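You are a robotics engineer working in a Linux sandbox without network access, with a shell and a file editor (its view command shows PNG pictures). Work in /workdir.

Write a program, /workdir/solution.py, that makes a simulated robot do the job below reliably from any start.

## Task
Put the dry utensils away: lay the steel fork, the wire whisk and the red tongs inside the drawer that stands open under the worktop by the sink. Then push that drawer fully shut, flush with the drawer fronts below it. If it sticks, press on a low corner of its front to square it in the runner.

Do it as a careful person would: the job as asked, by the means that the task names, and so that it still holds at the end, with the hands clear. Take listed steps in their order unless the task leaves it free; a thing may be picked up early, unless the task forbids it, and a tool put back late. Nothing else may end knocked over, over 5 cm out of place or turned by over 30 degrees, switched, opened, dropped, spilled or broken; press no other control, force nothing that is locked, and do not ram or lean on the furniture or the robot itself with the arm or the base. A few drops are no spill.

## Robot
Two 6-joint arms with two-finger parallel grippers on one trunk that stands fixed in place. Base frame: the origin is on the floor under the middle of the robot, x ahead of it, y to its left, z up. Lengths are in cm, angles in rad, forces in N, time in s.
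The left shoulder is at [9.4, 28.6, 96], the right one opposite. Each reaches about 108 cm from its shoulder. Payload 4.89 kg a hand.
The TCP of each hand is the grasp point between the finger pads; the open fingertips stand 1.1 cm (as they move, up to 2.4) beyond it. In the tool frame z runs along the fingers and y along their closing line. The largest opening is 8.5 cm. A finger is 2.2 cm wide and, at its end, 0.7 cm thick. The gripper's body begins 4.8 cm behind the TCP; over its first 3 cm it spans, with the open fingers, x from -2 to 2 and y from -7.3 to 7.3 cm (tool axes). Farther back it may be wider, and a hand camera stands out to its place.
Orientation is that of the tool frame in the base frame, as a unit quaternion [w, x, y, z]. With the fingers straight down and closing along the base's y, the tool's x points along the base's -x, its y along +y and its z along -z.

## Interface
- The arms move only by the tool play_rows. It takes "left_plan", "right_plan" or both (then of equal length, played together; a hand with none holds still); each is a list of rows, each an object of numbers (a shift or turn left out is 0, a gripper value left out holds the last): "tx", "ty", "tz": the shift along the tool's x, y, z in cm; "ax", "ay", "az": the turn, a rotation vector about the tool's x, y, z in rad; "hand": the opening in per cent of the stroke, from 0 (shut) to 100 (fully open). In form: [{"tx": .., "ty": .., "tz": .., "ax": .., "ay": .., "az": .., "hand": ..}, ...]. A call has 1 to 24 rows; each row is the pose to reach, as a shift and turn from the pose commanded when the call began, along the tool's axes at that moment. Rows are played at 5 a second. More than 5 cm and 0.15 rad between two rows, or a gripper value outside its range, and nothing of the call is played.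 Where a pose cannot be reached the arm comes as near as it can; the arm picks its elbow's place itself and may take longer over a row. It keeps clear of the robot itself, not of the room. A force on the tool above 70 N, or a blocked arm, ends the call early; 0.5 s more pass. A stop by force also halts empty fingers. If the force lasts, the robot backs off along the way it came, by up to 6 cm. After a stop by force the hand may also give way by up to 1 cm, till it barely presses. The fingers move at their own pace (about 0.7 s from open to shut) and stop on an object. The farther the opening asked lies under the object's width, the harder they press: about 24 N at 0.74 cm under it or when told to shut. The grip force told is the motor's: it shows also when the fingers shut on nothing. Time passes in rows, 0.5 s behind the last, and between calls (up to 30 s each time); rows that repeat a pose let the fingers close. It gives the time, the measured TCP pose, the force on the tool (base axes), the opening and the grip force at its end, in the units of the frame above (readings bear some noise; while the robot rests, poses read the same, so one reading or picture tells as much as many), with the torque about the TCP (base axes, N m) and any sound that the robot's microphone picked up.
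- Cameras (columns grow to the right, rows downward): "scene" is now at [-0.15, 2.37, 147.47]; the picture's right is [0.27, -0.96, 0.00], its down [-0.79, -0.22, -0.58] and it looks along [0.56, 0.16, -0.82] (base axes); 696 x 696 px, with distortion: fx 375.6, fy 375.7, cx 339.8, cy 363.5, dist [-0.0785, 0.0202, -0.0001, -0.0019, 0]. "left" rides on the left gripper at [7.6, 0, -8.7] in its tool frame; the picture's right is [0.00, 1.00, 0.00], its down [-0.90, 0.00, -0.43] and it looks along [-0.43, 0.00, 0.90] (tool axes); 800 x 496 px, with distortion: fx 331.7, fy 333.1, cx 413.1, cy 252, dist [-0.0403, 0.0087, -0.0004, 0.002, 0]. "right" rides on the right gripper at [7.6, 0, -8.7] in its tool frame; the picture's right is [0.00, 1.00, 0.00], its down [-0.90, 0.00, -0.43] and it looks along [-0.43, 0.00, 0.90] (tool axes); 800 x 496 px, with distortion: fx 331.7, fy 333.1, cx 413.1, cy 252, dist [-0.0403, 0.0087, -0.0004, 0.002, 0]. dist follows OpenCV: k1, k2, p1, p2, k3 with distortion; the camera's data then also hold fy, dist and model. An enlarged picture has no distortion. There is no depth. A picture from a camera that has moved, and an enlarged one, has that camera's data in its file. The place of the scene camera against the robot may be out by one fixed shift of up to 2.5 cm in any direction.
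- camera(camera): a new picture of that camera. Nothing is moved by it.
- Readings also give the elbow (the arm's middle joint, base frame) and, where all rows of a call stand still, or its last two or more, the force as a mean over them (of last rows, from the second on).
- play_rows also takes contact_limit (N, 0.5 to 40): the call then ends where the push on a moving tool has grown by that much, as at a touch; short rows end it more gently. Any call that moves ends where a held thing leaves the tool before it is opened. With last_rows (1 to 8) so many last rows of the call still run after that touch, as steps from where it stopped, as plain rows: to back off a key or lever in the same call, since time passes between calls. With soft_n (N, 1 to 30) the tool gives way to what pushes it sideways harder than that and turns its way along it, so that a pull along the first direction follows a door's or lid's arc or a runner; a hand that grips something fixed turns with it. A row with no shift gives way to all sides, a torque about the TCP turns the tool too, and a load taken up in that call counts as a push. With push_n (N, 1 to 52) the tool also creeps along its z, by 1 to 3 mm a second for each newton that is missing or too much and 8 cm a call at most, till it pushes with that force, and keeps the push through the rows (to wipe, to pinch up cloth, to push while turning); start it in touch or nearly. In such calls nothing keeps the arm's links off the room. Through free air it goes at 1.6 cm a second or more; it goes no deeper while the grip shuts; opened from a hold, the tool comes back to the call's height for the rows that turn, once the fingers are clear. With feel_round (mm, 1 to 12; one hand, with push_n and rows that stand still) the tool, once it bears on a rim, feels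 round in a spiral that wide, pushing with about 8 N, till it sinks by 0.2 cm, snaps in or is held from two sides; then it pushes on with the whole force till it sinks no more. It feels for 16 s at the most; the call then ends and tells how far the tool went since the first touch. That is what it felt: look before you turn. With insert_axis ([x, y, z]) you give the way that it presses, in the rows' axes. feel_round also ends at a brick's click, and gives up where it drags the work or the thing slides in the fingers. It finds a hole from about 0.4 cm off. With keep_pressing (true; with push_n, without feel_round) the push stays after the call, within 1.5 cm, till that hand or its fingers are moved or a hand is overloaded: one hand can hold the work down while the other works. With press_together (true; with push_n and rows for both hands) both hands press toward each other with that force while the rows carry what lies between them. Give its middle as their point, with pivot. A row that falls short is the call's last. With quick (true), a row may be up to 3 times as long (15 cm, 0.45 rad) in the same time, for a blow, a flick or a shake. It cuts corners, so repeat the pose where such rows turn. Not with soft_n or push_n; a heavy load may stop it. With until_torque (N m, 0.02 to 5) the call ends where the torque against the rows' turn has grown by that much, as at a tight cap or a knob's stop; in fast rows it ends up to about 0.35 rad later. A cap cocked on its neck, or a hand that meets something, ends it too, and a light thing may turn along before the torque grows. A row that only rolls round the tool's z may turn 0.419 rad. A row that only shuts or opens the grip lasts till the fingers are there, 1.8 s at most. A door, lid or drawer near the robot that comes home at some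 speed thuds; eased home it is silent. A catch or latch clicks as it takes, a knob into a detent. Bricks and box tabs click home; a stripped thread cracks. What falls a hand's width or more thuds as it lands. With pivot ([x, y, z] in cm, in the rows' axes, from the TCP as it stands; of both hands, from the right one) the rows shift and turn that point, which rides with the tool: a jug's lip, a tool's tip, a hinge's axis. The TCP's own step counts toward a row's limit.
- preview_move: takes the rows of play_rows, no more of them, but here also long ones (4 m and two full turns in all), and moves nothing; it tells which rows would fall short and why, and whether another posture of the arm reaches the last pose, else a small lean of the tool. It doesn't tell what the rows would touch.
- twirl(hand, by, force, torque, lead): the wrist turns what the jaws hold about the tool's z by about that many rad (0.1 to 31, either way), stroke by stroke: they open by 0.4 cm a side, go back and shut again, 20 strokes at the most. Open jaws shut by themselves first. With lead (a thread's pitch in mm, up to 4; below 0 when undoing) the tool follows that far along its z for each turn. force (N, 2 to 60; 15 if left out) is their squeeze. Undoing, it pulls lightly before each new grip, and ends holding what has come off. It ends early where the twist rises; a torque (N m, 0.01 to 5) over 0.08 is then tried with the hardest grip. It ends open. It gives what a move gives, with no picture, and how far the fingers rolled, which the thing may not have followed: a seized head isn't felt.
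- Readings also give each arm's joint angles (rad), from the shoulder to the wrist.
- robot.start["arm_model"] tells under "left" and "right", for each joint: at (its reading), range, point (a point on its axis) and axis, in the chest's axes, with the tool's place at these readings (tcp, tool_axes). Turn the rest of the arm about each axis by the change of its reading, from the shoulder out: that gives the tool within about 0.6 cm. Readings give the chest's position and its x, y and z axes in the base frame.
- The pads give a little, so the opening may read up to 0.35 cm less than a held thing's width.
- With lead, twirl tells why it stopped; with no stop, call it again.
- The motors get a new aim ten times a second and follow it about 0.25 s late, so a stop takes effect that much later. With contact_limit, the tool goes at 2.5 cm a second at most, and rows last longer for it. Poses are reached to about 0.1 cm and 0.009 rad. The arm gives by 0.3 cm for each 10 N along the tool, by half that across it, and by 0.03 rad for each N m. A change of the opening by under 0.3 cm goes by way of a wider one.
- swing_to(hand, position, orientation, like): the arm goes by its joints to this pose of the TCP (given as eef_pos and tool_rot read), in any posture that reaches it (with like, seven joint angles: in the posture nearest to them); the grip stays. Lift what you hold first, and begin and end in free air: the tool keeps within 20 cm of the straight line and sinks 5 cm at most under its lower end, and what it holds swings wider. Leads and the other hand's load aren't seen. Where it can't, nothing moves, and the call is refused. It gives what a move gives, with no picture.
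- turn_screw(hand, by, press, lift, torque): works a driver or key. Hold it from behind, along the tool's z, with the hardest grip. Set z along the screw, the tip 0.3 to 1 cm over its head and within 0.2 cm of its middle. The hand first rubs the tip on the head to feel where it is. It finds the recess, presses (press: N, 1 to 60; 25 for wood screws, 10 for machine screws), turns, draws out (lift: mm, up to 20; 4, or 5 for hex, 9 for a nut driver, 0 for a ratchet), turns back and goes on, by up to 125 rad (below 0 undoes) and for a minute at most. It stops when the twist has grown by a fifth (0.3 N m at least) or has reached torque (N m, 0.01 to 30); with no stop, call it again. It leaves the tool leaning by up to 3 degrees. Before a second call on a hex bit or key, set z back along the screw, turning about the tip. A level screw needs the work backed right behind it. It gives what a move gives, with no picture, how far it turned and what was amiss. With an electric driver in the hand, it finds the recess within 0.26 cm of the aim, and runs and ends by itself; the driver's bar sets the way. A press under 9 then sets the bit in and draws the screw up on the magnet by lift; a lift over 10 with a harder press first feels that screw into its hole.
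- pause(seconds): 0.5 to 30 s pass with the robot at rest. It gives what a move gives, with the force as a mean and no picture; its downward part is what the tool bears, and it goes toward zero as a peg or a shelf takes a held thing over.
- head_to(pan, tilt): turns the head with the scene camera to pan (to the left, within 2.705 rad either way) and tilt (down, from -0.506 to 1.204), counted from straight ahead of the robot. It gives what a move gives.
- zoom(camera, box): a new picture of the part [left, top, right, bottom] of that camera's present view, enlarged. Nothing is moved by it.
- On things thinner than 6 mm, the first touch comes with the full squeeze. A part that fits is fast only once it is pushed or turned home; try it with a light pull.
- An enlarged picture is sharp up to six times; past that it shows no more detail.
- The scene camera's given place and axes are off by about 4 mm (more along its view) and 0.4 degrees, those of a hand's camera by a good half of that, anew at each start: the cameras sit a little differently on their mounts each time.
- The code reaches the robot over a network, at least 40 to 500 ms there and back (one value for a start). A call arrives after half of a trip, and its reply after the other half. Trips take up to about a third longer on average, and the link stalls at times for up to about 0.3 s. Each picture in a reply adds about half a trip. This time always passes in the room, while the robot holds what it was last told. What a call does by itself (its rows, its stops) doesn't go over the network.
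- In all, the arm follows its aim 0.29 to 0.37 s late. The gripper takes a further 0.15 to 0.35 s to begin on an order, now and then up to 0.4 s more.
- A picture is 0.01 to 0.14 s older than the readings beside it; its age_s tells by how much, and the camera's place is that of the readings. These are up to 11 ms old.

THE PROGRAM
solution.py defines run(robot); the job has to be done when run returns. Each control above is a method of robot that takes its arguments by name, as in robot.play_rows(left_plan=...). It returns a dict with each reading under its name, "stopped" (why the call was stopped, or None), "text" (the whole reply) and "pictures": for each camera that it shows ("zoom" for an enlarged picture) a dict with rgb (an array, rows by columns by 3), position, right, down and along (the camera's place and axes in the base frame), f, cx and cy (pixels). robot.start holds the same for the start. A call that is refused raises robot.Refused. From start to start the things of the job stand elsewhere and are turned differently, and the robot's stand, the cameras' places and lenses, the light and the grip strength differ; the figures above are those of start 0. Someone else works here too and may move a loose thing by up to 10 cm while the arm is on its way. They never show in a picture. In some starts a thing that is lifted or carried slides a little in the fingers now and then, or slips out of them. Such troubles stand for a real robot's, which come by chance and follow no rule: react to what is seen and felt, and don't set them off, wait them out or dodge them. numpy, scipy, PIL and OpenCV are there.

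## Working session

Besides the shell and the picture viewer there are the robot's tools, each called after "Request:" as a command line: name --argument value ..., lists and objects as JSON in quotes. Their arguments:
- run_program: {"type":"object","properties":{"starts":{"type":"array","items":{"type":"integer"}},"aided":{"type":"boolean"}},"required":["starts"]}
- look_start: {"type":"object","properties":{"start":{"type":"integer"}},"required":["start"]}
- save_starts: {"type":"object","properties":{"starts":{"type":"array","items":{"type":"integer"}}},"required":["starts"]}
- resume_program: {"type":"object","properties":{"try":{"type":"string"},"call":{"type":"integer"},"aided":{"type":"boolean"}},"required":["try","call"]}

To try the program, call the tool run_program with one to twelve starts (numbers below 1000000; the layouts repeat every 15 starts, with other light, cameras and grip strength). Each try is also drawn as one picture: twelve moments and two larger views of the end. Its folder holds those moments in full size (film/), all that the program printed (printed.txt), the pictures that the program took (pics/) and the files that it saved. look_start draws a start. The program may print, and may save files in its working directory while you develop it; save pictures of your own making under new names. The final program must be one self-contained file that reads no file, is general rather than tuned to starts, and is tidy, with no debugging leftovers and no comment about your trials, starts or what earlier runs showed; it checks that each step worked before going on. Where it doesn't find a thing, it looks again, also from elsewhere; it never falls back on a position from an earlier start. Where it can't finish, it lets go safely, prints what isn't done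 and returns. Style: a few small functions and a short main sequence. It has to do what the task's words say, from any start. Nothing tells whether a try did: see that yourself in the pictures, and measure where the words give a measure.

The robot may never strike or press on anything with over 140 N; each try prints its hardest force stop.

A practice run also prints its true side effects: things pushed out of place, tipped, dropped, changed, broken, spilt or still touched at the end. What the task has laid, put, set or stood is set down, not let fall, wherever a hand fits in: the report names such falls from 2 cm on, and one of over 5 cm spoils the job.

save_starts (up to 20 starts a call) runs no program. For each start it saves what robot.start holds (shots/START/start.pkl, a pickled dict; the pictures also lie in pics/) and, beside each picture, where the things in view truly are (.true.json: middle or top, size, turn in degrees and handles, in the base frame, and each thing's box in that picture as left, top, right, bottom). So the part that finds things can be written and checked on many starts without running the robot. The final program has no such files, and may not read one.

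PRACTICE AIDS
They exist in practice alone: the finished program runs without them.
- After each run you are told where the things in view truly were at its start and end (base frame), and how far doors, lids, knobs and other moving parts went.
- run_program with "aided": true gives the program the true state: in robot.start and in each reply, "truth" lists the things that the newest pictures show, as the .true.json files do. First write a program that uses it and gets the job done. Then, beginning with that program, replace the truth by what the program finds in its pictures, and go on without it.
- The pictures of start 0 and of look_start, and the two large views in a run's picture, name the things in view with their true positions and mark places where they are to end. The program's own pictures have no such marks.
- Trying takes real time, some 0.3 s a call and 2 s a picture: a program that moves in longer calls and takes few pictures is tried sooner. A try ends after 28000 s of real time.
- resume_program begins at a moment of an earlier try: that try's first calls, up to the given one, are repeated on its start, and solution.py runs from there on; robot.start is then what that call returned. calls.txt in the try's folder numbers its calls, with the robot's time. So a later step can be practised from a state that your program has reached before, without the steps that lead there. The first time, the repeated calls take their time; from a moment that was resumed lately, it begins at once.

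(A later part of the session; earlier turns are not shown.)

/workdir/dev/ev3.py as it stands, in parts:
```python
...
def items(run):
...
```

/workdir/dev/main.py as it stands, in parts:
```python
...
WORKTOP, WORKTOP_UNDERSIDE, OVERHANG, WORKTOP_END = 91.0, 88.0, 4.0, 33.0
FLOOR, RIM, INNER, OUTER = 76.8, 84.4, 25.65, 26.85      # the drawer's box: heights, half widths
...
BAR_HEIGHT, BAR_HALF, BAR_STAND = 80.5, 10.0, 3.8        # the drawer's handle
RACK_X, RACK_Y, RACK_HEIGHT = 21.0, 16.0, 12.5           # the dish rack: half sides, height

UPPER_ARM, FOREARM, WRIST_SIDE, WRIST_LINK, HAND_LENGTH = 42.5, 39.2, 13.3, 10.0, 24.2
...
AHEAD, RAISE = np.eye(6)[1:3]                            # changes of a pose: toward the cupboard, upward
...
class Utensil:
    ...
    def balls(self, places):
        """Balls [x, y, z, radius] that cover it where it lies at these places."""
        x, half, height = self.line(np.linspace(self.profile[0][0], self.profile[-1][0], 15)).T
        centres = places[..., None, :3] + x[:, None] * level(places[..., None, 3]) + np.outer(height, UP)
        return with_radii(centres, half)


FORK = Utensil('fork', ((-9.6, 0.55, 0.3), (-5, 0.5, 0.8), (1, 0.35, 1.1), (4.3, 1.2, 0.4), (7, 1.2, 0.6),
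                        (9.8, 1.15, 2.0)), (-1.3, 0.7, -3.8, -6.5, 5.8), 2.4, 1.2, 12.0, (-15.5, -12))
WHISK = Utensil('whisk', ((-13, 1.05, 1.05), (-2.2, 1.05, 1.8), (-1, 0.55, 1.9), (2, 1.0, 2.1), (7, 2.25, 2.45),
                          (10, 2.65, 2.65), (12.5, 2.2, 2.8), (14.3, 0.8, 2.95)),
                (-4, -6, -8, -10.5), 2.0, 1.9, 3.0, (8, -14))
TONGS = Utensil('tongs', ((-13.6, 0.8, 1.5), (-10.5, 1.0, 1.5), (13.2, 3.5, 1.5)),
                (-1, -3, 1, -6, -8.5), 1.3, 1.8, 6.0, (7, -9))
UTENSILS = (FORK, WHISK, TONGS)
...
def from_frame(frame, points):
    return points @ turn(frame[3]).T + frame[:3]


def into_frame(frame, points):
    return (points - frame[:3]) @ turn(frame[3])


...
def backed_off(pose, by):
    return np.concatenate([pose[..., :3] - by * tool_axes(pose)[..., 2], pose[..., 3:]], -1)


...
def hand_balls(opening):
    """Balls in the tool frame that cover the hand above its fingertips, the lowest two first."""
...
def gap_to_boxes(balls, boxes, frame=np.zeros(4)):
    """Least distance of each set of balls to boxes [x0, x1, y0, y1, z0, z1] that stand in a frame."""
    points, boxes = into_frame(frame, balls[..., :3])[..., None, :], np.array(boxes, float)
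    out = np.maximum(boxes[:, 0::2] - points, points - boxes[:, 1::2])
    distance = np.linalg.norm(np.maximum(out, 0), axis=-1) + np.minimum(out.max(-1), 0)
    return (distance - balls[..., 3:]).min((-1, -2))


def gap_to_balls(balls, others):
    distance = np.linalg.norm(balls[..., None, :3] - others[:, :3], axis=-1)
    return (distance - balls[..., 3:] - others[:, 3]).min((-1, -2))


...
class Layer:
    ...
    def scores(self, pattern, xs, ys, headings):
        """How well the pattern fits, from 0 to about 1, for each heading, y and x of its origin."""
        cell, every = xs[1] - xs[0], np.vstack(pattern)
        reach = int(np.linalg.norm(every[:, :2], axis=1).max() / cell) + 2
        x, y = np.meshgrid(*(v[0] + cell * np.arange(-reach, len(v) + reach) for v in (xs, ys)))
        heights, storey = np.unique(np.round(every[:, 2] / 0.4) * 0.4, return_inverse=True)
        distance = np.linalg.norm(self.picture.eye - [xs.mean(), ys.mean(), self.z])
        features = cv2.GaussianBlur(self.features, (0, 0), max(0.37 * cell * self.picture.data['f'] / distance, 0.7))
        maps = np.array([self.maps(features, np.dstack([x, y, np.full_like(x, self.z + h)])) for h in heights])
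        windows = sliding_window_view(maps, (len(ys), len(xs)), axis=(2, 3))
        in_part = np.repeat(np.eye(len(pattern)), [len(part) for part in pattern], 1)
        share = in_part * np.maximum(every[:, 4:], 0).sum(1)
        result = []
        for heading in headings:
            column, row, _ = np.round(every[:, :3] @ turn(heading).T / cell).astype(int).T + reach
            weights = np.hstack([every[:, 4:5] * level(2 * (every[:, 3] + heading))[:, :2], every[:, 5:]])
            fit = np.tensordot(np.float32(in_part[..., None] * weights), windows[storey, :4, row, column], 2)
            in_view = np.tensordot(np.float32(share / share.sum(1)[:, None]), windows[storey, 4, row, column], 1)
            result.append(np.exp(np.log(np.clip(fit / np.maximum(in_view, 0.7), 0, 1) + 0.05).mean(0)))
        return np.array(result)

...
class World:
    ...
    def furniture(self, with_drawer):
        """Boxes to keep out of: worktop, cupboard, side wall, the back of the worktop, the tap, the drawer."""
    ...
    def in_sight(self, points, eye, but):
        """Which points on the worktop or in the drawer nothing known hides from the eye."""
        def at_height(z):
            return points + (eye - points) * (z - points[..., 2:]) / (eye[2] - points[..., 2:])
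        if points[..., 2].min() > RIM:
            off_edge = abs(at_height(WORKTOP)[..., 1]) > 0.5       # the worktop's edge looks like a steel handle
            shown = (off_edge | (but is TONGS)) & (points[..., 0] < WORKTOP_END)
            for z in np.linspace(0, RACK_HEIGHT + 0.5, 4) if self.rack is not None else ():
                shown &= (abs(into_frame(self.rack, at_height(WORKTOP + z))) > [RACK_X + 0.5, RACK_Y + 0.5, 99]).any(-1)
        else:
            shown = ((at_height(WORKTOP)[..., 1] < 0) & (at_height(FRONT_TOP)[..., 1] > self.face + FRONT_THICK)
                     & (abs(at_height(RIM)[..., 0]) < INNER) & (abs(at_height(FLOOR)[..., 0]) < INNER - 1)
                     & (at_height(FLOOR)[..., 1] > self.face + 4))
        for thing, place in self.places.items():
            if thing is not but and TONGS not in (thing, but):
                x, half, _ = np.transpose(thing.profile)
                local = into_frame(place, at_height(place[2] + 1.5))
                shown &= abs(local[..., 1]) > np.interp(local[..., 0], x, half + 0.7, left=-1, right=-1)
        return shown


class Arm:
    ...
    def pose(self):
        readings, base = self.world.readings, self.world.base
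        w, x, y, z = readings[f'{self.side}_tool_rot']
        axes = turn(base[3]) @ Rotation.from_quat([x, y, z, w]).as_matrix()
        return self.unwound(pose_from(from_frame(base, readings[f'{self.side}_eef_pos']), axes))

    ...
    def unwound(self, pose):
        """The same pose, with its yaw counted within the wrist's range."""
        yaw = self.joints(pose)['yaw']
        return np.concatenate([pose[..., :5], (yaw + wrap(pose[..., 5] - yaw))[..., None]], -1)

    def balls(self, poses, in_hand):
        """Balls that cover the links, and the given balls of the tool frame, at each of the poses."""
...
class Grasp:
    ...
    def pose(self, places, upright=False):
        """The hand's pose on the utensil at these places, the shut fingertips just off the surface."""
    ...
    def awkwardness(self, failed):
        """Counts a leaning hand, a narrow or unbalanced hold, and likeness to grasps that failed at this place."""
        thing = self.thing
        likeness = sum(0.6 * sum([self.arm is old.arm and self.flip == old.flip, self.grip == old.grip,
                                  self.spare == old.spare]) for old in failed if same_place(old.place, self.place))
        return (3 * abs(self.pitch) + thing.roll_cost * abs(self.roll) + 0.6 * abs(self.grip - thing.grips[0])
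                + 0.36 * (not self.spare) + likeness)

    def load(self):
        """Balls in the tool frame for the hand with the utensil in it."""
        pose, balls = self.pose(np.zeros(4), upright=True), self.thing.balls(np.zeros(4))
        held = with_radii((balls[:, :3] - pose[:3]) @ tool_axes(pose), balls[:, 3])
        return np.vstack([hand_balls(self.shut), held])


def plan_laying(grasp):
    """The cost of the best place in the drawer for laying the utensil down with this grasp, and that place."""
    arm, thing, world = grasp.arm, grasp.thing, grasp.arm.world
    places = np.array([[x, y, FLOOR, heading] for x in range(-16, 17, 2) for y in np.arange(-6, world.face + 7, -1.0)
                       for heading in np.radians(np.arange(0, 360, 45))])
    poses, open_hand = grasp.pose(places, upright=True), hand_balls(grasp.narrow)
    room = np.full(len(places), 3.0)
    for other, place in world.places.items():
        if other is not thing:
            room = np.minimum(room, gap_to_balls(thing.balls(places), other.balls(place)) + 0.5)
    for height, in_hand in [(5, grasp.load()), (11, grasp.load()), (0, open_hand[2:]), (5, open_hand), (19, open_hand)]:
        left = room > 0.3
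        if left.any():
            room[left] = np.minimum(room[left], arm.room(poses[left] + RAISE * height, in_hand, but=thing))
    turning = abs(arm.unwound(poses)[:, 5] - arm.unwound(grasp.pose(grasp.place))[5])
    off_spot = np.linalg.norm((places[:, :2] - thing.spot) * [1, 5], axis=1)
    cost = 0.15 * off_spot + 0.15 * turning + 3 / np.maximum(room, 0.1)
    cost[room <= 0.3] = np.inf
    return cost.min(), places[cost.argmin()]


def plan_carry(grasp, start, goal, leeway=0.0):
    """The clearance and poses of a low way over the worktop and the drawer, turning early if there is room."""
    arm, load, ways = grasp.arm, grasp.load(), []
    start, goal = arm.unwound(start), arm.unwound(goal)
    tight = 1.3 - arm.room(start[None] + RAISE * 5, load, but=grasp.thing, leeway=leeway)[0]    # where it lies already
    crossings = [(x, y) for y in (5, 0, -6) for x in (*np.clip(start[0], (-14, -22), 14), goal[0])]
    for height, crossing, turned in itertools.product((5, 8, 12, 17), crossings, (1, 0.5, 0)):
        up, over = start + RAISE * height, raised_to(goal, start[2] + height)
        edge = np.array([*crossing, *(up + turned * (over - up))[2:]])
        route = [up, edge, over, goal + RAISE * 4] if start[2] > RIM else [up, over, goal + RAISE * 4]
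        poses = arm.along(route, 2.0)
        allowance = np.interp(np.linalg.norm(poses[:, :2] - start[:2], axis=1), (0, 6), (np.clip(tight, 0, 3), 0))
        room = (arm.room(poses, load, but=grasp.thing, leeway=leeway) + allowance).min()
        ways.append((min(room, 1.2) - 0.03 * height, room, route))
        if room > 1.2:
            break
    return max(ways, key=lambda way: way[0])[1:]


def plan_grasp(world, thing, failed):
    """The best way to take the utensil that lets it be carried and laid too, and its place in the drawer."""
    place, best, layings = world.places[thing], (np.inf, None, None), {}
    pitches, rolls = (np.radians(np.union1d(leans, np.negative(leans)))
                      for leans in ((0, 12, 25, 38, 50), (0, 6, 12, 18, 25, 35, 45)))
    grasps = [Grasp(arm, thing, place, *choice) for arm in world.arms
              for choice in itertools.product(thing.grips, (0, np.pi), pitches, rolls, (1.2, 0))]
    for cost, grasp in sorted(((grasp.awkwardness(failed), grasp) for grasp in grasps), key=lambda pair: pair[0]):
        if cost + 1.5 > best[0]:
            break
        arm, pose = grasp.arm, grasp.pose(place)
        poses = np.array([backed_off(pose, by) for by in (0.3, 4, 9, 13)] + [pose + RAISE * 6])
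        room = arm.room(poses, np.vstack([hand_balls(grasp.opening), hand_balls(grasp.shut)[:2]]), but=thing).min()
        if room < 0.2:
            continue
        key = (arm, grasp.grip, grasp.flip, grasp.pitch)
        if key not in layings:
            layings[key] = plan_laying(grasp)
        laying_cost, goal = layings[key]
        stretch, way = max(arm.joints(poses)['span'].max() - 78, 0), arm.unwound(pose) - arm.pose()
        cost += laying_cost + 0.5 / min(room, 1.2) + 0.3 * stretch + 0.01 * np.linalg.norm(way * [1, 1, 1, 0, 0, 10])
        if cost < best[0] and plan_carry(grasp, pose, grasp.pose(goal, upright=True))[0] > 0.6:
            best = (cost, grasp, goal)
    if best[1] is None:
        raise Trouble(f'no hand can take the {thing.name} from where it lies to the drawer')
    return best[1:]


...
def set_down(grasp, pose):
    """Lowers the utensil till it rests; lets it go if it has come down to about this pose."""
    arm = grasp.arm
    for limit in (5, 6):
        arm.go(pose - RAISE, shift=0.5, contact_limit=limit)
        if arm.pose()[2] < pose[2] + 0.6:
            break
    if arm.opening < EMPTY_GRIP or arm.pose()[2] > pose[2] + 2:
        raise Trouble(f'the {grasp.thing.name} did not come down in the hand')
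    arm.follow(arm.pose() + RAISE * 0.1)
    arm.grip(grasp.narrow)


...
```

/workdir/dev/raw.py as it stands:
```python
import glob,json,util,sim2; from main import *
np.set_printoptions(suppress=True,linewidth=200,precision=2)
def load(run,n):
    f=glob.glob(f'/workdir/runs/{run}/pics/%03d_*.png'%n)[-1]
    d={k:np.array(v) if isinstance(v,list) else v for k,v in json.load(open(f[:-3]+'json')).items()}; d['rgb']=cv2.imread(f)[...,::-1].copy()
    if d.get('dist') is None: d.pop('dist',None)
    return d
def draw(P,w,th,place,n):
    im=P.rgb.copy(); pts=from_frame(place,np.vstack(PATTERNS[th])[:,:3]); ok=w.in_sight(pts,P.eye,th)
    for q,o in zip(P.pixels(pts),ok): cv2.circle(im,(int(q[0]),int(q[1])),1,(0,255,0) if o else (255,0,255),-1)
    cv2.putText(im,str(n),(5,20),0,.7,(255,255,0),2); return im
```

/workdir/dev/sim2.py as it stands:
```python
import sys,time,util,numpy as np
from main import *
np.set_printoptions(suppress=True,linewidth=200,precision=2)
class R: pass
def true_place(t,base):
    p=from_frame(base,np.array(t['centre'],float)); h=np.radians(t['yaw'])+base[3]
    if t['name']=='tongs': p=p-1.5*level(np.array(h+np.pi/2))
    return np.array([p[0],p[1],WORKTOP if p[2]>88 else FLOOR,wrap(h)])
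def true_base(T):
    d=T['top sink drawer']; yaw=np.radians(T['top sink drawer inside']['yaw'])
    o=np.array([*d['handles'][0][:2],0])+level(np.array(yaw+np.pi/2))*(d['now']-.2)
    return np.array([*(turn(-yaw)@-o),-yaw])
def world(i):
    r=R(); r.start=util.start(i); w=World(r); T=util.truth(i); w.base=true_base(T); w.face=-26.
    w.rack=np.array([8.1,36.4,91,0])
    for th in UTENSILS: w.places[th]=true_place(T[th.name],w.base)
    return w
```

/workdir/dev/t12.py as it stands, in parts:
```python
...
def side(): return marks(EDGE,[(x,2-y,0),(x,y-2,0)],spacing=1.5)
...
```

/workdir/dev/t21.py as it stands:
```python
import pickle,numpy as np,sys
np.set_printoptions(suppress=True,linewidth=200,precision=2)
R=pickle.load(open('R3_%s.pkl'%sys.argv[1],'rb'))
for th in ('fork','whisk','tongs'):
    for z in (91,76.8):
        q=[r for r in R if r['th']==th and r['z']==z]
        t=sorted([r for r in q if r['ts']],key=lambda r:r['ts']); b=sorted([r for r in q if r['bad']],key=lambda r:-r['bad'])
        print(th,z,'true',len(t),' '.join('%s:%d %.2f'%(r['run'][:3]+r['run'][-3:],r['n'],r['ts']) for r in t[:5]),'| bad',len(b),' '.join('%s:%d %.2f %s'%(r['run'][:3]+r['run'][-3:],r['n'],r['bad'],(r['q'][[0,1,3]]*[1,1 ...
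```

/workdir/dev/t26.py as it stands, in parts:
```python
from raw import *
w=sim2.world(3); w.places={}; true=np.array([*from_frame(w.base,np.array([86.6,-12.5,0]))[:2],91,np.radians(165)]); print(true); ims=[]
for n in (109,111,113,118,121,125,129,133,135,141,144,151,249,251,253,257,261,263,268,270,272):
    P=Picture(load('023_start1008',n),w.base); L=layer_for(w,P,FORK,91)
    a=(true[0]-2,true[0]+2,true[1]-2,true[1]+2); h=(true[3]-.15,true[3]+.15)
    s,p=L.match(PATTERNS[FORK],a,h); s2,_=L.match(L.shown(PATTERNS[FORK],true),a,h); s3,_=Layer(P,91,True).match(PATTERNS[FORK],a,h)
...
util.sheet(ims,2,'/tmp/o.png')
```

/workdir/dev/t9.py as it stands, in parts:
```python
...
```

```bash
cd /workdir/dev; export OMP_NUM_THREADS=1 OPENBLAS_NUM_THREADS=1; cp main.py main_v5.py
python - <<'E'
s=open('main.py').read()
old="""            for z in np.linspace(0, RACK_HEIGHT + 0.5, 4) if self.rack is not None else ():
                shown &= (abs(into_frame(self.rack, at_height(WORKTOP + z))) > [RACK_X + 0.5, RACK_Y + 0.5, 99]).any(-1)
"""
new="""            for z in np.linspace(RACK_FEET, RACK_HEIGHT, 5) if self.rack is not None else ():
                beyond = abs(into_frame(self.rack, at_height(WORKTOP + z))[..., :2]) - [RACK_X, RACK_Y] + RACK_CORNER
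                shown &= np.linalg.norm(np.maximum(beyond, 0), axis=-1) > RACK_CORNER + 0.1
"""
assert old in s; s=s.replace(old,new)
old="""RACK_X, RACK_Y, RACK_HEIGHT = 21.0, 16.0, 12.5           # the dish rack: half sides, height
"""
new="""RACK_X, RACK_Y, RACK_CORNER = 21.0, 16.0, 2.5            # the dish rack: half sides, radius of its corners
RACK_FEET, RACK_HEIGHT = 2.0, 12.5
"""
assert old in s; s=s.replace(old,new)
open('main.py','w').write(s)
s2=s.replace("""            result.append(np.exp(np.log(np.clip(fit / np.maximum(in_view, 0.7), 0, 1) + 0.05).mean(0)))
""","""            fit = fit / np.maximum(in_view, 0.7) + 0.25 * np.maximum(1 - in_view / 0.7, 0)
            result.append(np.exp(np.log(np.clip(fit, 0, 1) + 0.05).mean(0)))
""")
assert s2!=s
open('vneutral.py','w').write(s2)
E
python t26.py; sed 's/^from raw import \*/from raw import *\nimport vneutral; Layer.scores=vneutral.Layer.scores/' t26.py > t29.py; python t29.py
```

```text
[-16.4   23.    91.     2.88]
109 [  5.76   3.94 134.15] 0.83 shown 0.90 nomask 0.78 [-16.16  22.51  91.     2.87]
111 [ -0.04  -4.55 143.43] 0.64 shown 0.74 nomask 0.60 [-16.19  22.45  91.     2.82]
113 [  2.09  -3.12 134.93] 0.68 shown 0.66 nomask 0.63 [-16.57  22.63  91.     2.81]
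118 [  6.14   4.03 134.08] 0.84 shown 0.90 nomask 0.80 [-16.23  22.67  91.     2.86]
121 [-38.49  -9.64 142.18] 0.74 shown 0.76 nomask 0.72 [-16.43  22.63  91.     2.83]
125 [ -4.99   0.93 137.33] 0.65 shown 0.72 nomask 0.64 [-15.87  22.34  91.     2.85]
129 [ -2.33  -8.03 129.57] 0.77 shown 0.76 nomask 0.73 [-16.25  22.46  91.     2.82]
133 [-58.28  -4.45 143.72] 0.73 shown 0.75 nomask 0.69 [-16.41  22.58  91.     2.82]
135 [-22.17  -7.67 134.06] 0.67 shown 0.67 nomask 0.63 [-16.46  22.7   91.     2.79]
141 [-11.56  15.5  114.94] 0.73 shown 0.83 nomask 0.77 [-16.23  22.67  91.     2.82]
144 [ -9.91  18.2  106.8 ] 0.73 shown 0.93 nomask 0.88 [-16.14  22.8   91.     2.87]
151 [-10.09  18.87 102.16] 0.63 shown 0.78 nomask 0.74 [-15.78  22.65  91.     2.82]
249 [  7.9  -13.17 120.81] 0.64 shown 0.67 nomask 0.63 [-16.23  21.97  91.     2.81]
251 [ -0.25  -4.75 143.32] 0.67 shown 0.74 nomask 0.62 [-16.83  22.72  91.     2.82]
253 [  1.88  -2.98 134.95] 0.67 shown 0.66 nomask 0.64 [-16.36  22.62  91.     2.83]
257 [ -2.29  -7.87 129.3 ] 0.78 shown 0.76 nomask 0.74 [-16.26  22.5   91.     2.82]
261 [-38.36  -9.61 142.24] 0.73 shown 0.76 nomask 0.71 [-16.53  22.59  91.     2.81]
263 [-22.27  -7.36 133.91] 0.65 shown 0.66 nomask 0.64 [-16.4   22.7   91.     2.79]
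268 [  6.     4.13 134.48] 0.81 shown 0.90 nomask 0.77 [-16.05  22.56  91.     2.86]
270 [-19.43  -9.63 142.29] 0.70 shown 0.73 nomask 0.68 [-16.59  22.79  91.     2.79]
272 [ -4.97   0.6  137.67] 0.65 shown 0.71 nomask 0.63 [-15.57  22.5   91.     2.89]
[-16.4   23.    91.     2.88]
109 [  5.76   3.94 134.15] 0.83 shown 0.90 nomask 0.78 [-16.22  22.53  91.     2.87]
111 [ -0.04  -4.55 143.43] 0.64 shown 0.74 nomask 0.60 [-16.19  22.45  91.     2.82]
113 [  2.09  -3.12 134.93] 0.68 shown 0.66 nomask 0.63 [-16.56  22.63  91.     2.81]
118 [  6.14   4.03 134.08] 0.84 shown 0.90 nomask 0.80 [-16.23  22.67  91.     2.86]
121 [-38.49  -9.64 142.18] 0.74 shown 0.76 nomask 0.72 [-16.43  22.63  91.     2.83]
125 [ -4.99   0.93 137.33] 0.65 shown 0.72 nomask 0.64 [-15.87  22.34  91.     2.85]
129 [ -2.33  -8.03 129.57] 0.77 shown 0.76 nomask 0.73 [-16.25  22.46  91.     2.82]
133 [-58.28  -4.45 143.72] 0.73 shown 0.75 nomask 0.69 [-16.41  22.58  91.     2.82]
135 [-22.17  -7.67 134.06] 0.67 shown 0.67 nomask 0.63 [-16.46  22.7   91.     2.79]
141 [-11.56  15.5  114.94] 0.73 shown 0.83 nomask 0.77 [-16.19  22.67  91.     2.84]
144 [ -9.91  18.2  106.8 ] 0.81 shown 0.93 nomask 0.88 [-16.09  22.84  91.     2.89]
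151 [-10.09  18.87 102.16] 0.70 shown 0.78 nomask 0.74 [-16.22  22.82  91.     2.89]
249 [  7.9  -13.17 120.81] 0.64 shown 0.67 nomask 0.63 [-16.23  21.97  91.     2.81]
251 [ -0.25  -4.75 143.32] 0.67 shown 0.74 nomask 0.62 [-16.83  22.72  91.     2.82]
253 [  1.88  -2.98 134.95] 0.67 shown 0.66 nomask 0.64 [-16.35  22.63  91.     2.83]
257 [ -2.29  -7.87 129.3 ] 0.78 shown 0.76 nomask 0.74 [-16.26  22.5   91.     2.82]
261 [-38.36  -9.61 142.24] 0.73 shown 0.76 nomask 0.71 [-16.53  22.59  91.     2.81]
263 [-22.27  -7.36 133.91] 0.65 shown 0.66 nomask 0.64 [-16.4   22.7   91.     2.79]
268 [  6.     4.13 134.48] 0.81 shown 0.90 nomask 0.77 [-16.14  22.61  91.     2.86]
270 [-19.43  -9.63 142.29] 0.70 shown 0.73 nomask 0.68 [-16.59  22.79  91.     2.79]
272 [ -4.97   0.6  137.67] 0.65 shown 0.71 nomask 0.63 [-15.57  22.5   91.     2.89]
```

```bash
cd /workdir/dev; export OMP_NUM_THREADS=1 OPENBLAS_NUM_THREADS=1; (time python ev3.py main '022*' '020*' >/dev/null); python t21.py main; python ev3.py vneutral '022*' '020*' > /dev/null; python t21.py vneutral
```

```text
fork 91 true 62 020107:85 0.21 020107:109 0.21 020107:62 0.27 020107:87 0.46 020107:64 0.51 | bad 78 020108:103 0.53 [ -48   37 -112] 020108:149 0.53 [ -48   37 -111] 020105:93 0.52 [-21   1  -1] 020115:10 0.52 [-18  19 163]
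fork 76.8 true 8 020108:79 0.41 020108:153 0.41 020108:172 0.42 020108:163 0.42 020108:99 0.47 | bad 16 020108:99 0.60 [-24  -3  82] 020108:153 0.58 [-24  -3  82] 020107:113 0.57 [-23  -3  82] 020107:335 0.57 [-23  -3  82]
whisk 91 true 53 022149:10 0.67 022148:84 0.68 020108:91 0.71 022164:43 0.76 020105:17 0.76 | bad 80 020107:87 0.59 [-32  16 -13] 020107:111 0.57 [-32  16 -13] 020107:64 0.56 [-32  16 -13] 020115:13 0.51 [-47  22 -93]
whisk 76.8 true 7 022135:74 0.74 020108:163 0.79 020108:153 0.84 020108:172 0.90 020107:335 0.92 | bad 12 020108:57 0.39 [  -8    2 -180] 020108:79 0.37 [ -9   3 177] 020108:40 0.37 [ -9   3 177] 020105:20 0.36 [   3    3 -170]
tongs 91 true 63 020114:50 0.89 022159:13 0.91 020107:95 0.92 020107:72 0.93 020114:28 0.93 | bad 71 020108:101 0.38 [-19  14 154] 020108:91 0.35 [-18  14 153] 022148:58 0.34 [-19  16  26] 022148:127 0.34 [-19  15  -4]
tongs 76.8 true 5 020108:172 0.90 020108:163 1.02 020108:153 1.05 020107:335 1.05 020107:237 1.05 | bad 14 022135:74 0.06 [  -8   -3 -129] 022148:16 0.05 [ -26  -23 -180] 022148:90 0.05 [ -26  -23 -180] 022149:18 0.05 [ -9   2 165]
fork 91 true 62 020107:85 0.21 020107:109 0.21 020107:62 0.27 020107:87 0.47 020107:64 0.52 | bad 82 020105:93 0.59 [-21   1  -1] 022137:10 0.55 [ 14   5 152] 022164:43 0.54 [ 16   5 172] 022164:10 0.54 [ 8  9 -2]
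fork 76.8 true 8 020108:79 0.41 020108:172 0.42 020108:163 0.42 020108:153 0.42 020108:99 0.47 | bad 16 020108:99 0.63 [-24  -3  83] 020108:153 0.61 [-24  -3  83] 020108:40 0.59 [ -20    2 -173] 020107:113 0.59 [-24  -3  83]
whisk 91 true 53 022149:10 0.67 022148:84 0.68 020108:91 0.71 022164:43 0.76 020105:17 0.76 | bad 76 020107:87 0.62 [-32  16 -13] 020105:93 0.55 [  5  -3 177] 020118:36 0.52 [-32  15  -2] 020115:13 0.51 [-47  22 -93]
whisk 76.8 true 7 022135:74 0.74 020108:163 0.79 020108:153 0.84 020108:172 0.90 020107:335 0.92 | bad 12 020105:20 0.50 [-22   3   9] 022148:16 0.46 [ -23    1 -102] 020108:99 0.44 [-23  -5 -97] 020108:57 0.44 [ -19    1 -172]
tongs 91 true 63 020114:50 0.89 022159:13 0.91 020107:95 0.92 020107:72 0.93 020114:28 0.93 | bad 65 020115:10 0.48 [ -18   15 -155] 022148:84 0.44 [-15  17  42] 022159:10 0.43 [-18  18  41] 020114:10 0.43 [-18  18  41]
tongs 76.8 true 5 020108:172 0.88 020108:163 1.02 020108:153 1.05 020107:335 1.05 020107:237 1.05 | bad 14 022135:74 0.30 [  25  -23 -130] 022148:16 0.30 [-26 -23 156] 022148:90 0.30 [-26 -23 160] 022149:18 0.30 [-26 -23 156]
real	2m35.004s
user	5m0.963s
sys	0m0.771s
```

```bash
cd /workdir/dev; export OMP_NUM_THREADS=1 OPENBLAS_NUM_THREADS=1; cat > t30.py <<'E'
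from raw import *
import time,collections
w=sim2.world(2); F=np.array([*from_frame(w.base,np.array([61.1,-2.9,0]))[:2],FLOOR,np.radians(45)]); W=np.array([9,-13.3,FLOOR,0.03])
w.places[FORK]=F; w.places[WHISK]=W; print('base',w.base,[from_frame(w.base,a.mount) for a in w.arms]); print(F,W,w.places[TONGS])
th=TONGS; place=w.places[th]
for arm in w.arms:
  for flip in (0,np.pi):
    for grip in th.grips:
      s=''
      for pitch in np.radians([-50,-38,-25,-12,0,12,25,38,50]):
        br=-99;bg=None
        for roll in np.radians([0,6,-6,12,-12,18,-18,25,-25,35,-35,45,-45]):
            g=Grasp(arm,th,place,grip,flip,pitch,roll,0); pose=g.pose(place)
            poses = np.array([backed_off(pose, by) for by in (0.3, 4, 9, 13)] + [pose + RAISE * 6])
            room = arm.room(poses, np.vstack([hand_balls(g.opening), hand_balls(g.shut)[:2]]), but=th).min()
            if room>0.2: bg=g; break
        if bg is None: s+='   ----------     '; continue
        c,goal=plan_laying(bg)
        cr=plan_carry(bg,bg.pose(place),bg.pose(goal,upright=True))[0] if np.isfinite(c) else -9
        s+=' r%3.0f c%4.1f k%5.1f |'%(np.degrees(bg.roll),c,cr)
      print(arm.side[0],int(flip),'%4.1f'%grip,s)
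E
python t30.py; cat /workdir/runs/023_start1007/printed.txt
```

```text
base [-58.9  -53.63   0.     0.79] [array([-84.36, -19.68,  95.99]), array([-24.97, -79.08,  95.99])]
[-13.65 -12.48  76.8    0.79] [  9.   -13.3   76.8    0.03] [-31.59  15.46  91.     3.04]
l 0 -1.0  r-18 c inf k -9.0 | r -6 c inf k -9.0 | r  0 c inf k -9.0 | r  0 c inf k -9.0 | r  0 c inf k -9.0 | r  0 c inf k -9.0 | r  0 c 5.1 k  1.2 | r  0 c inf k -9.0 | r  0 c inf k -9.0 |
l 0 -3.0    ----------      r-12 c inf k -9.0 | r  0 c inf k -9.0 | r  0 c inf k -9.0 | r  0 c inf k -9.0 | r  0 c inf k -9.0 | r  0 c inf k -9.0 | r  0 c inf k -9.0 | r  0 c inf k -9.0 |
l 0  1.0  r-12 c inf k -9.0 | r  0 c inf k -9.0 | r  0 c inf k -9.0 | r  0 c inf k -9.0 | r  0 c inf k -9.0 | r  0 c inf k -9.0 | r  0 c 4.6 k  1.2 | r  0 c inf k -9.0 | r  0 c inf k -9.0 |
l 0 -6.0    ----------      r-18 c inf k -9.0 | r  0 c inf k -9.0 | r  0 c inf k -9.0 | r  0 c inf k -9.0 | r  0 c inf k -9.0 | r  0 c inf k -9.0 | r  0 c inf k -9.0 | r  0 c inf k -9.0 |
l 0 -8.5    ----------      r-25 c inf k -9.0 | r -6 c inf k -9.0 | r  0 c inf k -9.0 | r  0 c inf k -9.0 | r  0 c inf k -9.0 | r  0 c inf k -9.0 | r  0 c inf k -9.0 | r  0 c inf k -9.0 |
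l 3 -1.0  r-18 c inf k -9.0 | r -6 c inf k -9.0 | r  0 c inf k -9.0 | r  0 c inf k -9.0 | r  0 c inf k -9.0 | r  0 c inf k -9.0 | r  0 c 5.1 k  1.2 | r  0 c inf k -9.0 | r  0 c inf k -9.0 |
l 3 -3.0  r-25 c inf k -9.0 | r-12 c inf k -9.0 | r  0 c inf k -9.0 | r  0 c inf k -9.0 | r  0 c inf k -9.0 | r  0 c inf k -9.0 | r  0 c inf k -9.0 | r  0 c inf k -9.0 | r  0 c inf k -9.0 |
l 3  1.0  r-12 c inf k -9.0 | r  0 c inf k -9.0 | r  0 c inf k -9.0 | r  0 c inf k -9.0 | r  0 c inf k -9.0 | r  0 c inf k -9.0 | r  0 c 4.6 k  1.2 | r  0 c inf k -9.0 | r  0 c inf k -9.0 |
l 3 -6.0    ----------      r-18 c inf k -9.0 | r  0 c inf k -9.0 | r  0 c inf k -9.0 | r  0 c inf k -9.0 | r  0 c inf k -9.0 | r  0 c inf k -9.0 | r  0 c inf k -9.0 | r  0 c inf k -9.0 |
l 3 -8.5    ----------      r-25 c inf k -9.0 | r -6 c inf k -9.0 | r  0 c inf k -9.0 | r  0 c inf k -9.0 | r  0 c inf k -9.0 | r  0 c inf k -9.0 | r  0 c inf k -9.0 | r  0 c inf k -9.0 |
r 0 -1.0  r-12 c inf k -9.0 | r-12 c inf k -9.0 | r-18 c inf k -9.0 | r-18 c inf k -9.0 | r-18 c inf k -9.0 | r-18 c 6.5 k  1.3 | r-25 c 5.1 k  1.2 | r-25 c 6.7 k  1.2 | r-35 c inf k -9.0 |
r 0 -3.0  r-12 c inf k -9.0 | r-12 c inf k -9.0 | r-12 c inf k -9.0 | r-18 c inf k -9.0 | r-18 c inf k -9.0 | r-18 c inf k -9.0 | r-25 c inf k -9.0 | r-25 c inf k -9.0 | r-25 c inf k -9.0 |
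r 0  1.0  r-12 c inf k -9.0 | r-12 c inf k -9.0 | r-18 c 6.3 k  1.2 | r-18 c 5.0 k  1.3 | r-18 c 5.4 k  1.2 | r-25 c 4.6 k  1.3 | r-25 c 4.6 k  1.2 | r-35 c 4.6 k  1.2 |   ----------     
r 0 -6.0  r-12 c inf k -9.0 | r-12 c inf k -9.0 | r-12 c inf k -9.0 | r-18 c inf k -9.0 | r-18 c inf k -9.0 | r-18 c inf k -9.0 | r-18 c inf k -9.0 | r-25 c inf k -9.0 | r-25 c inf k -9.0 |
r 0 -8.5  r-18 c inf k -9.0 | r-12 c inf k -9.0 | r-18 c inf k -9.0 | r-18 c inf k -9.0 | r-18 c inf k -9.0 | r-18 c inf k -9.0 | r-18 c inf k -9.0 | r-18 c inf k -9.0 | r-25 c inf k -9.0 |
r 3 -1.0  r-12 c inf k -9.0 | r-12 c inf k -9.0 | r-18 c inf k -9.0 | r-18 c inf k -9.0 | r-18 c inf k -9.0 | r-18 c 6.5 k  1.3 | r-25 c 5.1 k  1.2 | r-25 c 6.7 k  1.2 |   ----------     
r 3 -3.0  r-12 c inf k -9.0 | r-12 c inf k -9.0 | r-12 c inf k -9.0 | r-18 c inf k -9.0 | r-18 c inf k -9.0 | r-18 c inf k -9.0 | r-25 c inf k -9.0 | r-25 c inf k -9.0 | r-25 c inf k -9.0 |
r 3  1.0  r-12 c inf k -9.0 | r-12 c inf k -9.0 | r-18 c 6.3 k  1.2 | r-18 c 5.0 k  1.3 | r-18 c 5.4 k  1.2 | r-25 c 4.6 k  1.3 | r-25 c 4.6 k  1.2 | r-35 c 4.6 k  1.2 |   ----------     
r 3 -6.0  r-12 c inf k -9.0 | r-12 c inf k -9.0 | r-12 c inf k -9.0 | r-18 c inf k -9.0 | r-18 c inf k -9.0 | r-18 c inf k -9.0 | r-18 c inf k -9.0 | r-25 c inf k -9.0 | r-25 c inf k -9.0 |
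r 3 -8.5  r-18 c inf k -9.0 | r-12 c inf k -9.0 | r-18 c inf k -9.0 | r-18 c inf k -9.0 | r-18 c inf k -9.0 | r-18 c inf k -9.0 | r-18 c inf k -9.0 | r-18 c inf k -9.0 | r-25 c inf k -9.0 |
Looking again, because the right hand was held up: stopped in row 9 (right hand): the held thing left the tool; the commanded pose is now the measured one.
Leaving it for now, because no hand can take the tongs from where it lies to the drawer.
Leaving it for now, because no hand can take the tongs from where it lies to the drawer.
Not done: the tongs is not in the drawer.
Not done: the drawer is not shut.
```

```bash
cd /workdir/dev; export OMP_NUM_THREADS=1 OPENBLAS_NUM_THREADS=1; cat > t31.py <<'E'
# the earlier utensils end a little off their planned places (or anywhere): is there a plan for the tongs, and how crowded is it?
import sys,importlib
from sim2 import *
from multiprocessing import Pool
import pickle,os
def goals(i):
    w=world(i); G={}
    for th in UTENSILS[:2]:
        g,goal=plan_grasp(w,th,[]); w.places[th]=goal; G[th.name]=goal
    return G
def one(k):
    r=np.random.default_rng(k); i=k%15; w=world(i); wild=k>=45
    for th in UTENSILS[:2]:
        for _ in range(200):
            p=GO[i][th.name]+[r.normal()*1,r.normal()*.8,0,r.normal()*.08]
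            if wild and th is UTENSILS[k%2]: p=np.array([r.uniform(-18,18),r.uniform(-18,-3),FLOOR,r.uniform(-3.14,3.14)])
            b=th.balls(p)
            if abs(b[:,0]).max()<24.5 and b[:,1].min()>-22.5 and (th is FORK or gap_to_balls(b,FORK.balls(w.places[FORK]))>0): break
        w.places[th]=p
    t=time.time()
    try: g,goal=plan_grasp(w,TONGS,[])
    except Trouble: return k,None,None,time.time()-t
    return k,g.awkwardness([]),min(gap_to_balls(TONGS.balls(goal),o.balls(w.places[o])) for o in UTENSILS[:2]),time.time()-t
with Pool(2) as p: GO=p.map(goals,range(15))
print(' '.join('%s%s'%tuple((G[n][[0,1,3]]*[1,1,57.3]).round().astype(int) for n in ('fork','whisk')) for G in GO))
with Pool(2) as p: R=p.map(one,range(75),chunksize=1)
for name,q in (('near',R[:45]),('wild',R[45:])):
    ok=[x for x in q if x[1] is not None]
    print(name,'none',[x[0] for x in q if x[1] is None],'awk',np.percentile([x[1] for x in ok],[50,90,100]),'gap',np.percentile([x[2] for x in ok],[0,10,25,50]),'overlap',sum(x[2]<-.2 for x in ok),'time',np.percentile([x[3] for x in q],[50,90,100]))
E
time python t31.py
```

```text
[-14 -12 135][  8 -14 180] [-14 -12 135][  8 -14 180] [-14 -12  45][  8 -14   0] [-14 -12 135][  8 -14   0] [-14 -12 315][  8 -14 180] [-14 -12 135][  8 -14   0] [-14 -12  45][  8 -14   0] [-14 -12 135][  8 -14   0] [-14 -12 315][  8 -14   0] [-14 -12 135][  8 -14   0] [-14 -12 135][  8 -14 180] [-14 -12 315][  8 -14   0] [-14 -12 135][  8 -14   0] [-14 -12 135][  8 -14 180] [-14 -12 315][  8 -14   0]
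near none [2, 6] awk [0.   0.63 2.46] gap [0.02 0.37 0.42 0.66] overlap 0 time [ 5.88 10.28 12.45]
wild none [45, 46, 54, 57, 60, 63, 65, 66, 68, 71, 73] awk [0.   0.63 0.63] gap [-0.19  0.26  0.41  0.92] overlap 0 time [10.4  15.12 17.75]
real	5m19.056s
user	9m52.356s
sys	0m27.106s
```

```bash
cd /workdir/dev; export OMP_NUM_THREADS=1 OPENBLAS_NUM_THREADS=1; python - <<'E'
s=open('main.py').read()
a=s.index('def plan_laying(grasp):'); b=s.index('def plan_carry(')
new='''def places_in_drawer(world, thing):
    """Places where the utensil fits, the best first, and their costs: off its spot, close to or across another."""
    places = np.array([[x, y, FLOOR, heading] for x in range(-18, 19, 2) for y in np.arange(-6, world.face + 7, -1.0)
                       for heading in np.radians(np.arange(0, 360, 15))])
    places = places[gap_to_boxes(thing.balls(places + 5 * RAISE[:4]), world.furniture(with_drawer=True)) > 0.3]
    costs = 0.15 * np.linalg.norm((places[:, :2] - thing.spot) * [1, 5], axis=1)
    for other, place in world.places.items():
        if other is not thing:
            costs += np.interp(gap_to_balls(thing.balls(places), other.balls(place)), (-5, -0.3, 0.4, 2), (12, 7, 1, 0))
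    return places[costs.argsort()], np.sort(costs)


def plan_laying(grasp, places, costs):
    """The whole cost of the best of these places for laying the utensil down with this grasp, and that place."""
    arm, thing, open_hand, best = grasp.arm, grasp.thing, hand_balls(grasp.narrow), (np.inf, None)
    poses, yaw = arm.unwound(grasp.pose(places, upright=True)), arm.unwound(grasp.pose(grasp.place))[5]
    stages = [(0, open_hand[2:]), (5, grasp.load()), (11, grasp.load()), (5, open_hand), (19, open_hand)]
    for batch in np.array_split(np.arange(len(places)), 12):
        if costs[batch[0]] + 1 > best[0]:
            break
        batch = batch[arm.room(poses[batch], open_hand, but=thing) > 0.3]
        room = np.min([arm.room(poses[batch] + RAISE * height, balls, but=thing) for height, balls in stages], 0)
        for k, gap in zip(batch[room > 0.3], room[room > 0.3]):
            cost = costs[k] + 0.15 * abs(poses[k, 5] - yaw) + 3 / min(gap, 3)
            if cost < best[0]:
                best = (cost, places[k])
    return best


'''
s=s[:a]+new+s[b:]
old="""    place, best, layings = world.places[thing], (np.inf, None, None), {}
"""
new="""    place, best, layings = world.places[thing], (np.inf, None, None), {}
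    goals, goal_costs = places_in_drawer(world, thing)
"""
assert old in s; s=s.replace(old,new)
s=s.replace("        if cost + 1.5 > best[0]:\n","        if cost + goal_costs[0] + 2 > best[0]:\n")
s=s.replace("layings[key] = plan_laying(grasp)","layings[key] = plan_laying(grasp, goals, goal_costs)")
s=s.replace("arm.pose()[2] > pose[2] + 2:","arm.pose()[2] > pose[2] + 3:")
open('main.py','w').write(s)
E
time python t9.py
```

```text
 0 | l -1.3 f3 p  0 r  0 o3.2 -> [-14 -12 135] turn  -36 h 8 0.9s | l -4.0 f3 p  0 r  0 o5.2 -> [  8 -14 195] turn  -23 h 5 0.2s | l -1.0 f0 p  0 r  0 o7.0 -> [ 4 -8 15] turn    3 h 5 1.6s 
 1 | l -1.3 f3 p  0 r  0 o3.2 -> [-14 -12 135] turn  -40 h 5 0.6s | r -4.0 f3 p  0 r-25 o5.2 -> [  8 -14 195] turn   12 h 5 0.6s | l -1.0 f0 p-12 r  0 o7.0 -> [ 4 -8 15] turn -153 h 8 3.7s 
 2 | l -1.3 f0 p  0 r  0 o3.2 -> [-14 -12  30] turn   27 h12 1.0s | r -4.0 f3 p  0 r 18 o5.2 -> [  8 -14 195] turn -143 h 5 0.7s | l -1.0 f0 p-12 r  0 o7.0 -> [ 8 -8 15] turn -159 h 8 4.3s 
 3 | r -1.3 f3 p-12 r  0 o3.2 -> [-14 -12 135] turn  -25 h 5 0.4s | r -4.0 f0 p  0 r  0 o5.2 -> [  8 -14 345] turn  -34 h 5 0.2s | r -1.0 f3 p  0 r  0 o7.0 -> [ 10  -8 165] turn  -15 h 5 3.3s 
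 4 | l -1.3 f0 p  0 r  0 o3.2 -> [-14 -12 330] turn  -22 h12 1.2s | l -4.0 f3 p  0 r  0 o5.2 -> [  8 -14 345] turn  181 h 5 0.5s | l -1.0 f3 p  0 r  0 o7.0 -> [ 10  -8 165] turn   16 h 5 2.2s 
 5 | r -1.3 f3 p-12 r  0 o3.2 -> [-14 -12 135] turn  -40 h 5 0.7s | r -4.0 f0 p  0 r  0 o5.2 -> [  8 -14 345] turn   -4 h 5 0.2s | l -1.0 f0 p  0 r  0 o7.0 -> [  8  -8 165] turn   -7 h 5 1.9s 
 6 | l -1.3 f0 p 25 r  0 o3.2 -> [-12 -12 195] turn    7 h 5 1.0s | r -4.0 f0 p  0 r  0 o5.2 -> [  8 -14   0] turn  -15 h 5 0.3s | l -1.0 f3 p-12 r  0 o7.0 -> [ 8 -8 15] turn   39 h 5 7.4s 
 7 | l -1.3 f3 p-12 r  0 o3.2 -> [-14 -12 135] turn   37 h 5 1.0s | r -4.0 f0 p  0 r  0 o5.2 -> [  8 -14 345] turn   -3 h 5 0.2s | l -1.0 f0 p  0 r  0 o7.0 -> [ 10  -8 165] turn  168 h 5 2.9s 
 8 | l -1.3 f3 p-12 r  0 o3.2 -> [-14 -12 315] turn  -45 h 5 0.5s | r -4.0 f3 p  0 r 18 o5.2 -> [  8 -14 345] turn  -11 h 5 0.3s | l -1.0 f3 p  0 r  0 o7.0 -> [  8  -8 165] turn  -19 h 5 2.5s 
 9 | l -1.3 f3 p  0 r  0 o3.2 -> [-14 -12 135] turn  -38 h 5 0.5s | r -4.0 f0 p  0 r 12 o5.2 -> [  8 -14 345] turn   -5 h 5 0.4s | l -1.0 f3 p 25 r  0 o7.0 -> [  8  -9 165] turn  -39 h 5 4.9s 
10 | l -1.3 f3 p  0 r  0 o3.2 -> [-14 -12 135] turn  -45 h 5 0.6s | r -4.0 f3 p  0 r-12 o5.2 -> [  8 -14 195] turn   11 h 5 0.3s | l -1.0 f0 p-12 r  0 o7.0 -> [ 4 -8 15] turn   14 h 5 2.2s 
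11 | l -1.3 f0 p  0 r  0 o3.2 -> [-14 -12 330] turn  -19 h 8 0.5s | l -4.0 f0 p  0 r  0 o5.2 -> [  8 -14 345] turn    6 h 5 0.2s | l -1.0 f0 p  0 r  0 o7.0 -> [ 10  -8 165] turn  133 h 5 2.1s 
12 | l -1.3 f0 p  0 r  0 o3.2 -> [-14 -12 135] turn  -11 h 8 1.0s | r -4.0 f0 p  0 r  0 o5.2 -> [  8 -14 345] turn  -33 h 5 0.3s | r -1.0 f0 p  0 r  0 o7.0 -> [ 10  -8 165] turn  167 h 5 3.9s 
13 | l -1.3 f0 p 25 r  0 o3.2 -> [-14 -12 135] turn  -53 h 5 1.0s | r -4.0 f0 p  0 r-12 o5.2 -> [  8 -14 195] turn   17 h 5 0.3s | r -1.0 f0 p  0 r  0 o7.0 -> [ 4 -8 15] turn -176 h 5 3.6s 
14 | l -1.3 f0 p  0 r  0 o3.2 -> [-14 -12 330] turn  -23 h 8 0.7s | r -4.0 f0 p-12 r 25 o5.2 -> [  8 -14 345] turn  -12 h 5 0.7s | r -1.0 f0 p  0 r  6 o7.0 -> [ 10  -8 165] turn  169 h 5 4.9s 
real	0m35.484s
user	1m7.480s
sys	0m1.093s
```

```bash
cd /workdir/dev; export OMP_NUM_THREADS=1 OPENBLAS_NUM_THREADS=1; sed -i 's/(-4, -6, -8, -10.5), 2.0, 1.9, 3.0, (8, -14))/(-4, -6, -8, -10.5), 2.0, 1.9, 3.0, (8, -15.5))/' main.py; python t9.py; time python t31.py
```

```text
 0 | l -1.3 f3 p  0 r  0 o3.2 -> [-14 -12 135] turn  -36 h 8 0.9s | l -4.0 f3 p  0 r  0 o5.2 -> [ 10 -15 195] turn  -23 h 5 0.2s | l -1.0 f0 p  0 r  0 o7.0 -> [ 8 -9 15] turn    3 h 5 0.5s 
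 1 | l -1.3 f3 p  0 r  0 o3.2 -> [-14 -12 135] turn  -40 h 5 0.5s | r -4.0 f3 p  0 r-25 o5.2 -> [ 10 -15 195] turn   12 h 5 0.9s | l -1.0 f3 p 12 r  0 o7.0 -> [  6  -9 180] turn   12 h 5 1.2s 
 2 | l -1.3 f0 p  0 r  0 o3.2 -> [-14 -12  30] turn   27 h12 1.0s | r -4.0 f0 p  0 r 18 o5.2 -> [  8 -15 345] turn    7 h 5 0.6s | r -1.0 f3 p 12 r-18 o7.0 -> [  8  -8 345] turn  171 h 5 15.0s 
 3 | r -1.3 f3 p-12 r  0 o3.2 -> [-14 -12 135] turn  -25 h 5 0.4s | r -4.0 f0 p  0 r  0 o5.2 -> [  8 -15 345] turn  -34 h 5 0.3s | r -1.0 f0 p  0 r  0 o7.0 -> [  8  -9 165] turn  -15 h 5 0.9s 
 4 | l -1.3 f0 p  0 r  0 o3.2 -> [-14 -12 330] turn  -22 h12 1.2s | l -4.0 f3 p  0 r  0 o5.2 -> [  8 -15 345] turn  181 h 5 0.7s | l -1.0 f3 p  0 r  0 o7.0 -> [  8  -9 165] turn   16 h 5 0.5s 
 5 | r -1.3 f3 p-12 r  0 o3.2 -> [-14 -12 135] turn  -40 h 5 0.7s | r -4.0 f3 p  0 r  0 o5.2 -> [  8 -15 345] turn   -4 h 5 0.3s | l -1.0 f0 p  0 r  0 o7.0 -> [  8  -9 165] turn   -7 h 5 0.6s 
 6 | l -1.3 f0 p 25 r  0 o3.2 -> [-12 -12 195] turn    7 h 5 1.0s | r -4.0 f0 p  0 r  0 o5.2 -> [  8 -15 195] turn  180 h 5 0.6s | r -1.0 f3 p 12 r  0 o7.0 -> [ 6 -9 15] turn   39 h 5 2.1s 
 7 | l -1.3 f3 p-12 r  0 o3.2 -> [-14 -12 135] turn   37 h 5 1.0s | r -4.0 f3 p  0 r  0 o5.2 -> [  8 -15 345] turn   -3 h 5 0.2s | l -1.0 f0 p  0 r  0 o7.0 -> [  8  -9 165] turn  168 h 5 0.7s 
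 8 | l -1.3 f3 p-12 r  0 o3.2 -> [-14 -12 315] turn  -45 h 5 0.5s | r -4.0 f3 p  0 r 18 o5.2 -> [  8 -15 345] turn  -11 h 5 0.4s | l -1.0 f3 p  0 r  0 o7.0 -> [  8  -9 165] turn  -19 h 5 0.6s 
 9 | l -1.3 f3 p  0 r  0 o3.2 -> [-14 -12 135] turn  -38 h 5 0.5s | r -4.0 f0 p  0 r 12 o5.2 -> [  8 -15 345] turn   -5 h 5 0.4s | l -1.0 f3 p 25 r  0 o7.0 -> [  8  -9 165] turn  -39 h 5 2.4s 
10 | l -1.3 f3 p  0 r  0 o3.2 -> [-14 -12 135] turn  -45 h 5 0.6s | r -4.0 f3 p  0 r-12 o5.2 -> [ 10 -15 195] turn   11 h 5 0.5s | l -1.0 f0 p-12 r  0 o7.0 -> [ 8 -9 15] turn   14 h 5 0.6s 
11 | l -1.3 f0 p  0 r  0 o3.2 -> [-14 -12 330] turn  -19 h 8 0.6s | l -4.0 f0 p  0 r  0 o5.2 -> [  8 -15 345] turn    6 h 5 0.3s | l -1.0 f0 p  0 r  0 o7.0 -> [  8  -9 165] turn  133 h 5 0.6s 
12 | l -1.3 f0 p  0 r  0 o3.2 -> [-14 -12 135] turn  -11 h 8 1.0s | r -4.0 f0 p  0 r  0 o5.2 -> [  8 -15 345] turn  -33 h 5 0.3s | r -1.0 f0 p  0 r  0 o7.0 -> [  8  -9 165] turn  167 h 5 1.8s 
13 | l -1.3 f0 p 25 r  0 o3.2 -> [-14 -12 135] turn  -53 h 5 1.0s | r -4.0 f0 p  0 r-12 o5.2 -> [  8 -15 195] turn   17 h 5 0.5s | r -1.0 f3 p  0 r  0 o7.0 -> [  6  -9 180] turn  -11 h 5 1.3s 
14 | l -1.3 f0 p  0 r  0 o3.2 -> [-14 -12 330] turn  -23 h 8 0.7s | r -4.0 f0 p-12 r 25 o5.2 -> [  8 -15 345] turn  -12 h 5 0.8s | r -1.0 f0 p  0 r  6 o7.0 -> [  8  -9 165] turn  169 h 5 3.7s 
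[-14 -12 135][ 10 -15 195] [-14 -12 135][ 10 -15 195] [-14 -12  30][  8 -15 345] [-14 -12 135][  8 -15 345] [-14 -12 330][  8 -15 345] [-14 -12 135][  8 -15 345] [-12 -12 195][  8 -15 195] [-14 -12 135][  8 -15 345] [-14 -12 315][  8 -15 345] [-14 -12 135][  8 -15 345] [-14 -12 135][ 10 -15 195] [-14 -12 330][  8 -15 345] [-14 -12 135][  8 -15 345] [-14 -12 135][  8 -15 195] [-14 -12 330][  8 -15 345]
near none [] awk [0.   0.63 5.13] gap [0.28 0.46 0.73 1.3 ] overlap 0 time [ 1.28  5.99 17.69]
wild none [] awk [0.   0.63 0.63] gap [-1.09  0.39  0.71  1.22] overlap 2 time [ 2.43  8.   17.24]
real	2m7.171s
user	4m4.924s
sys	0m2.560s
```

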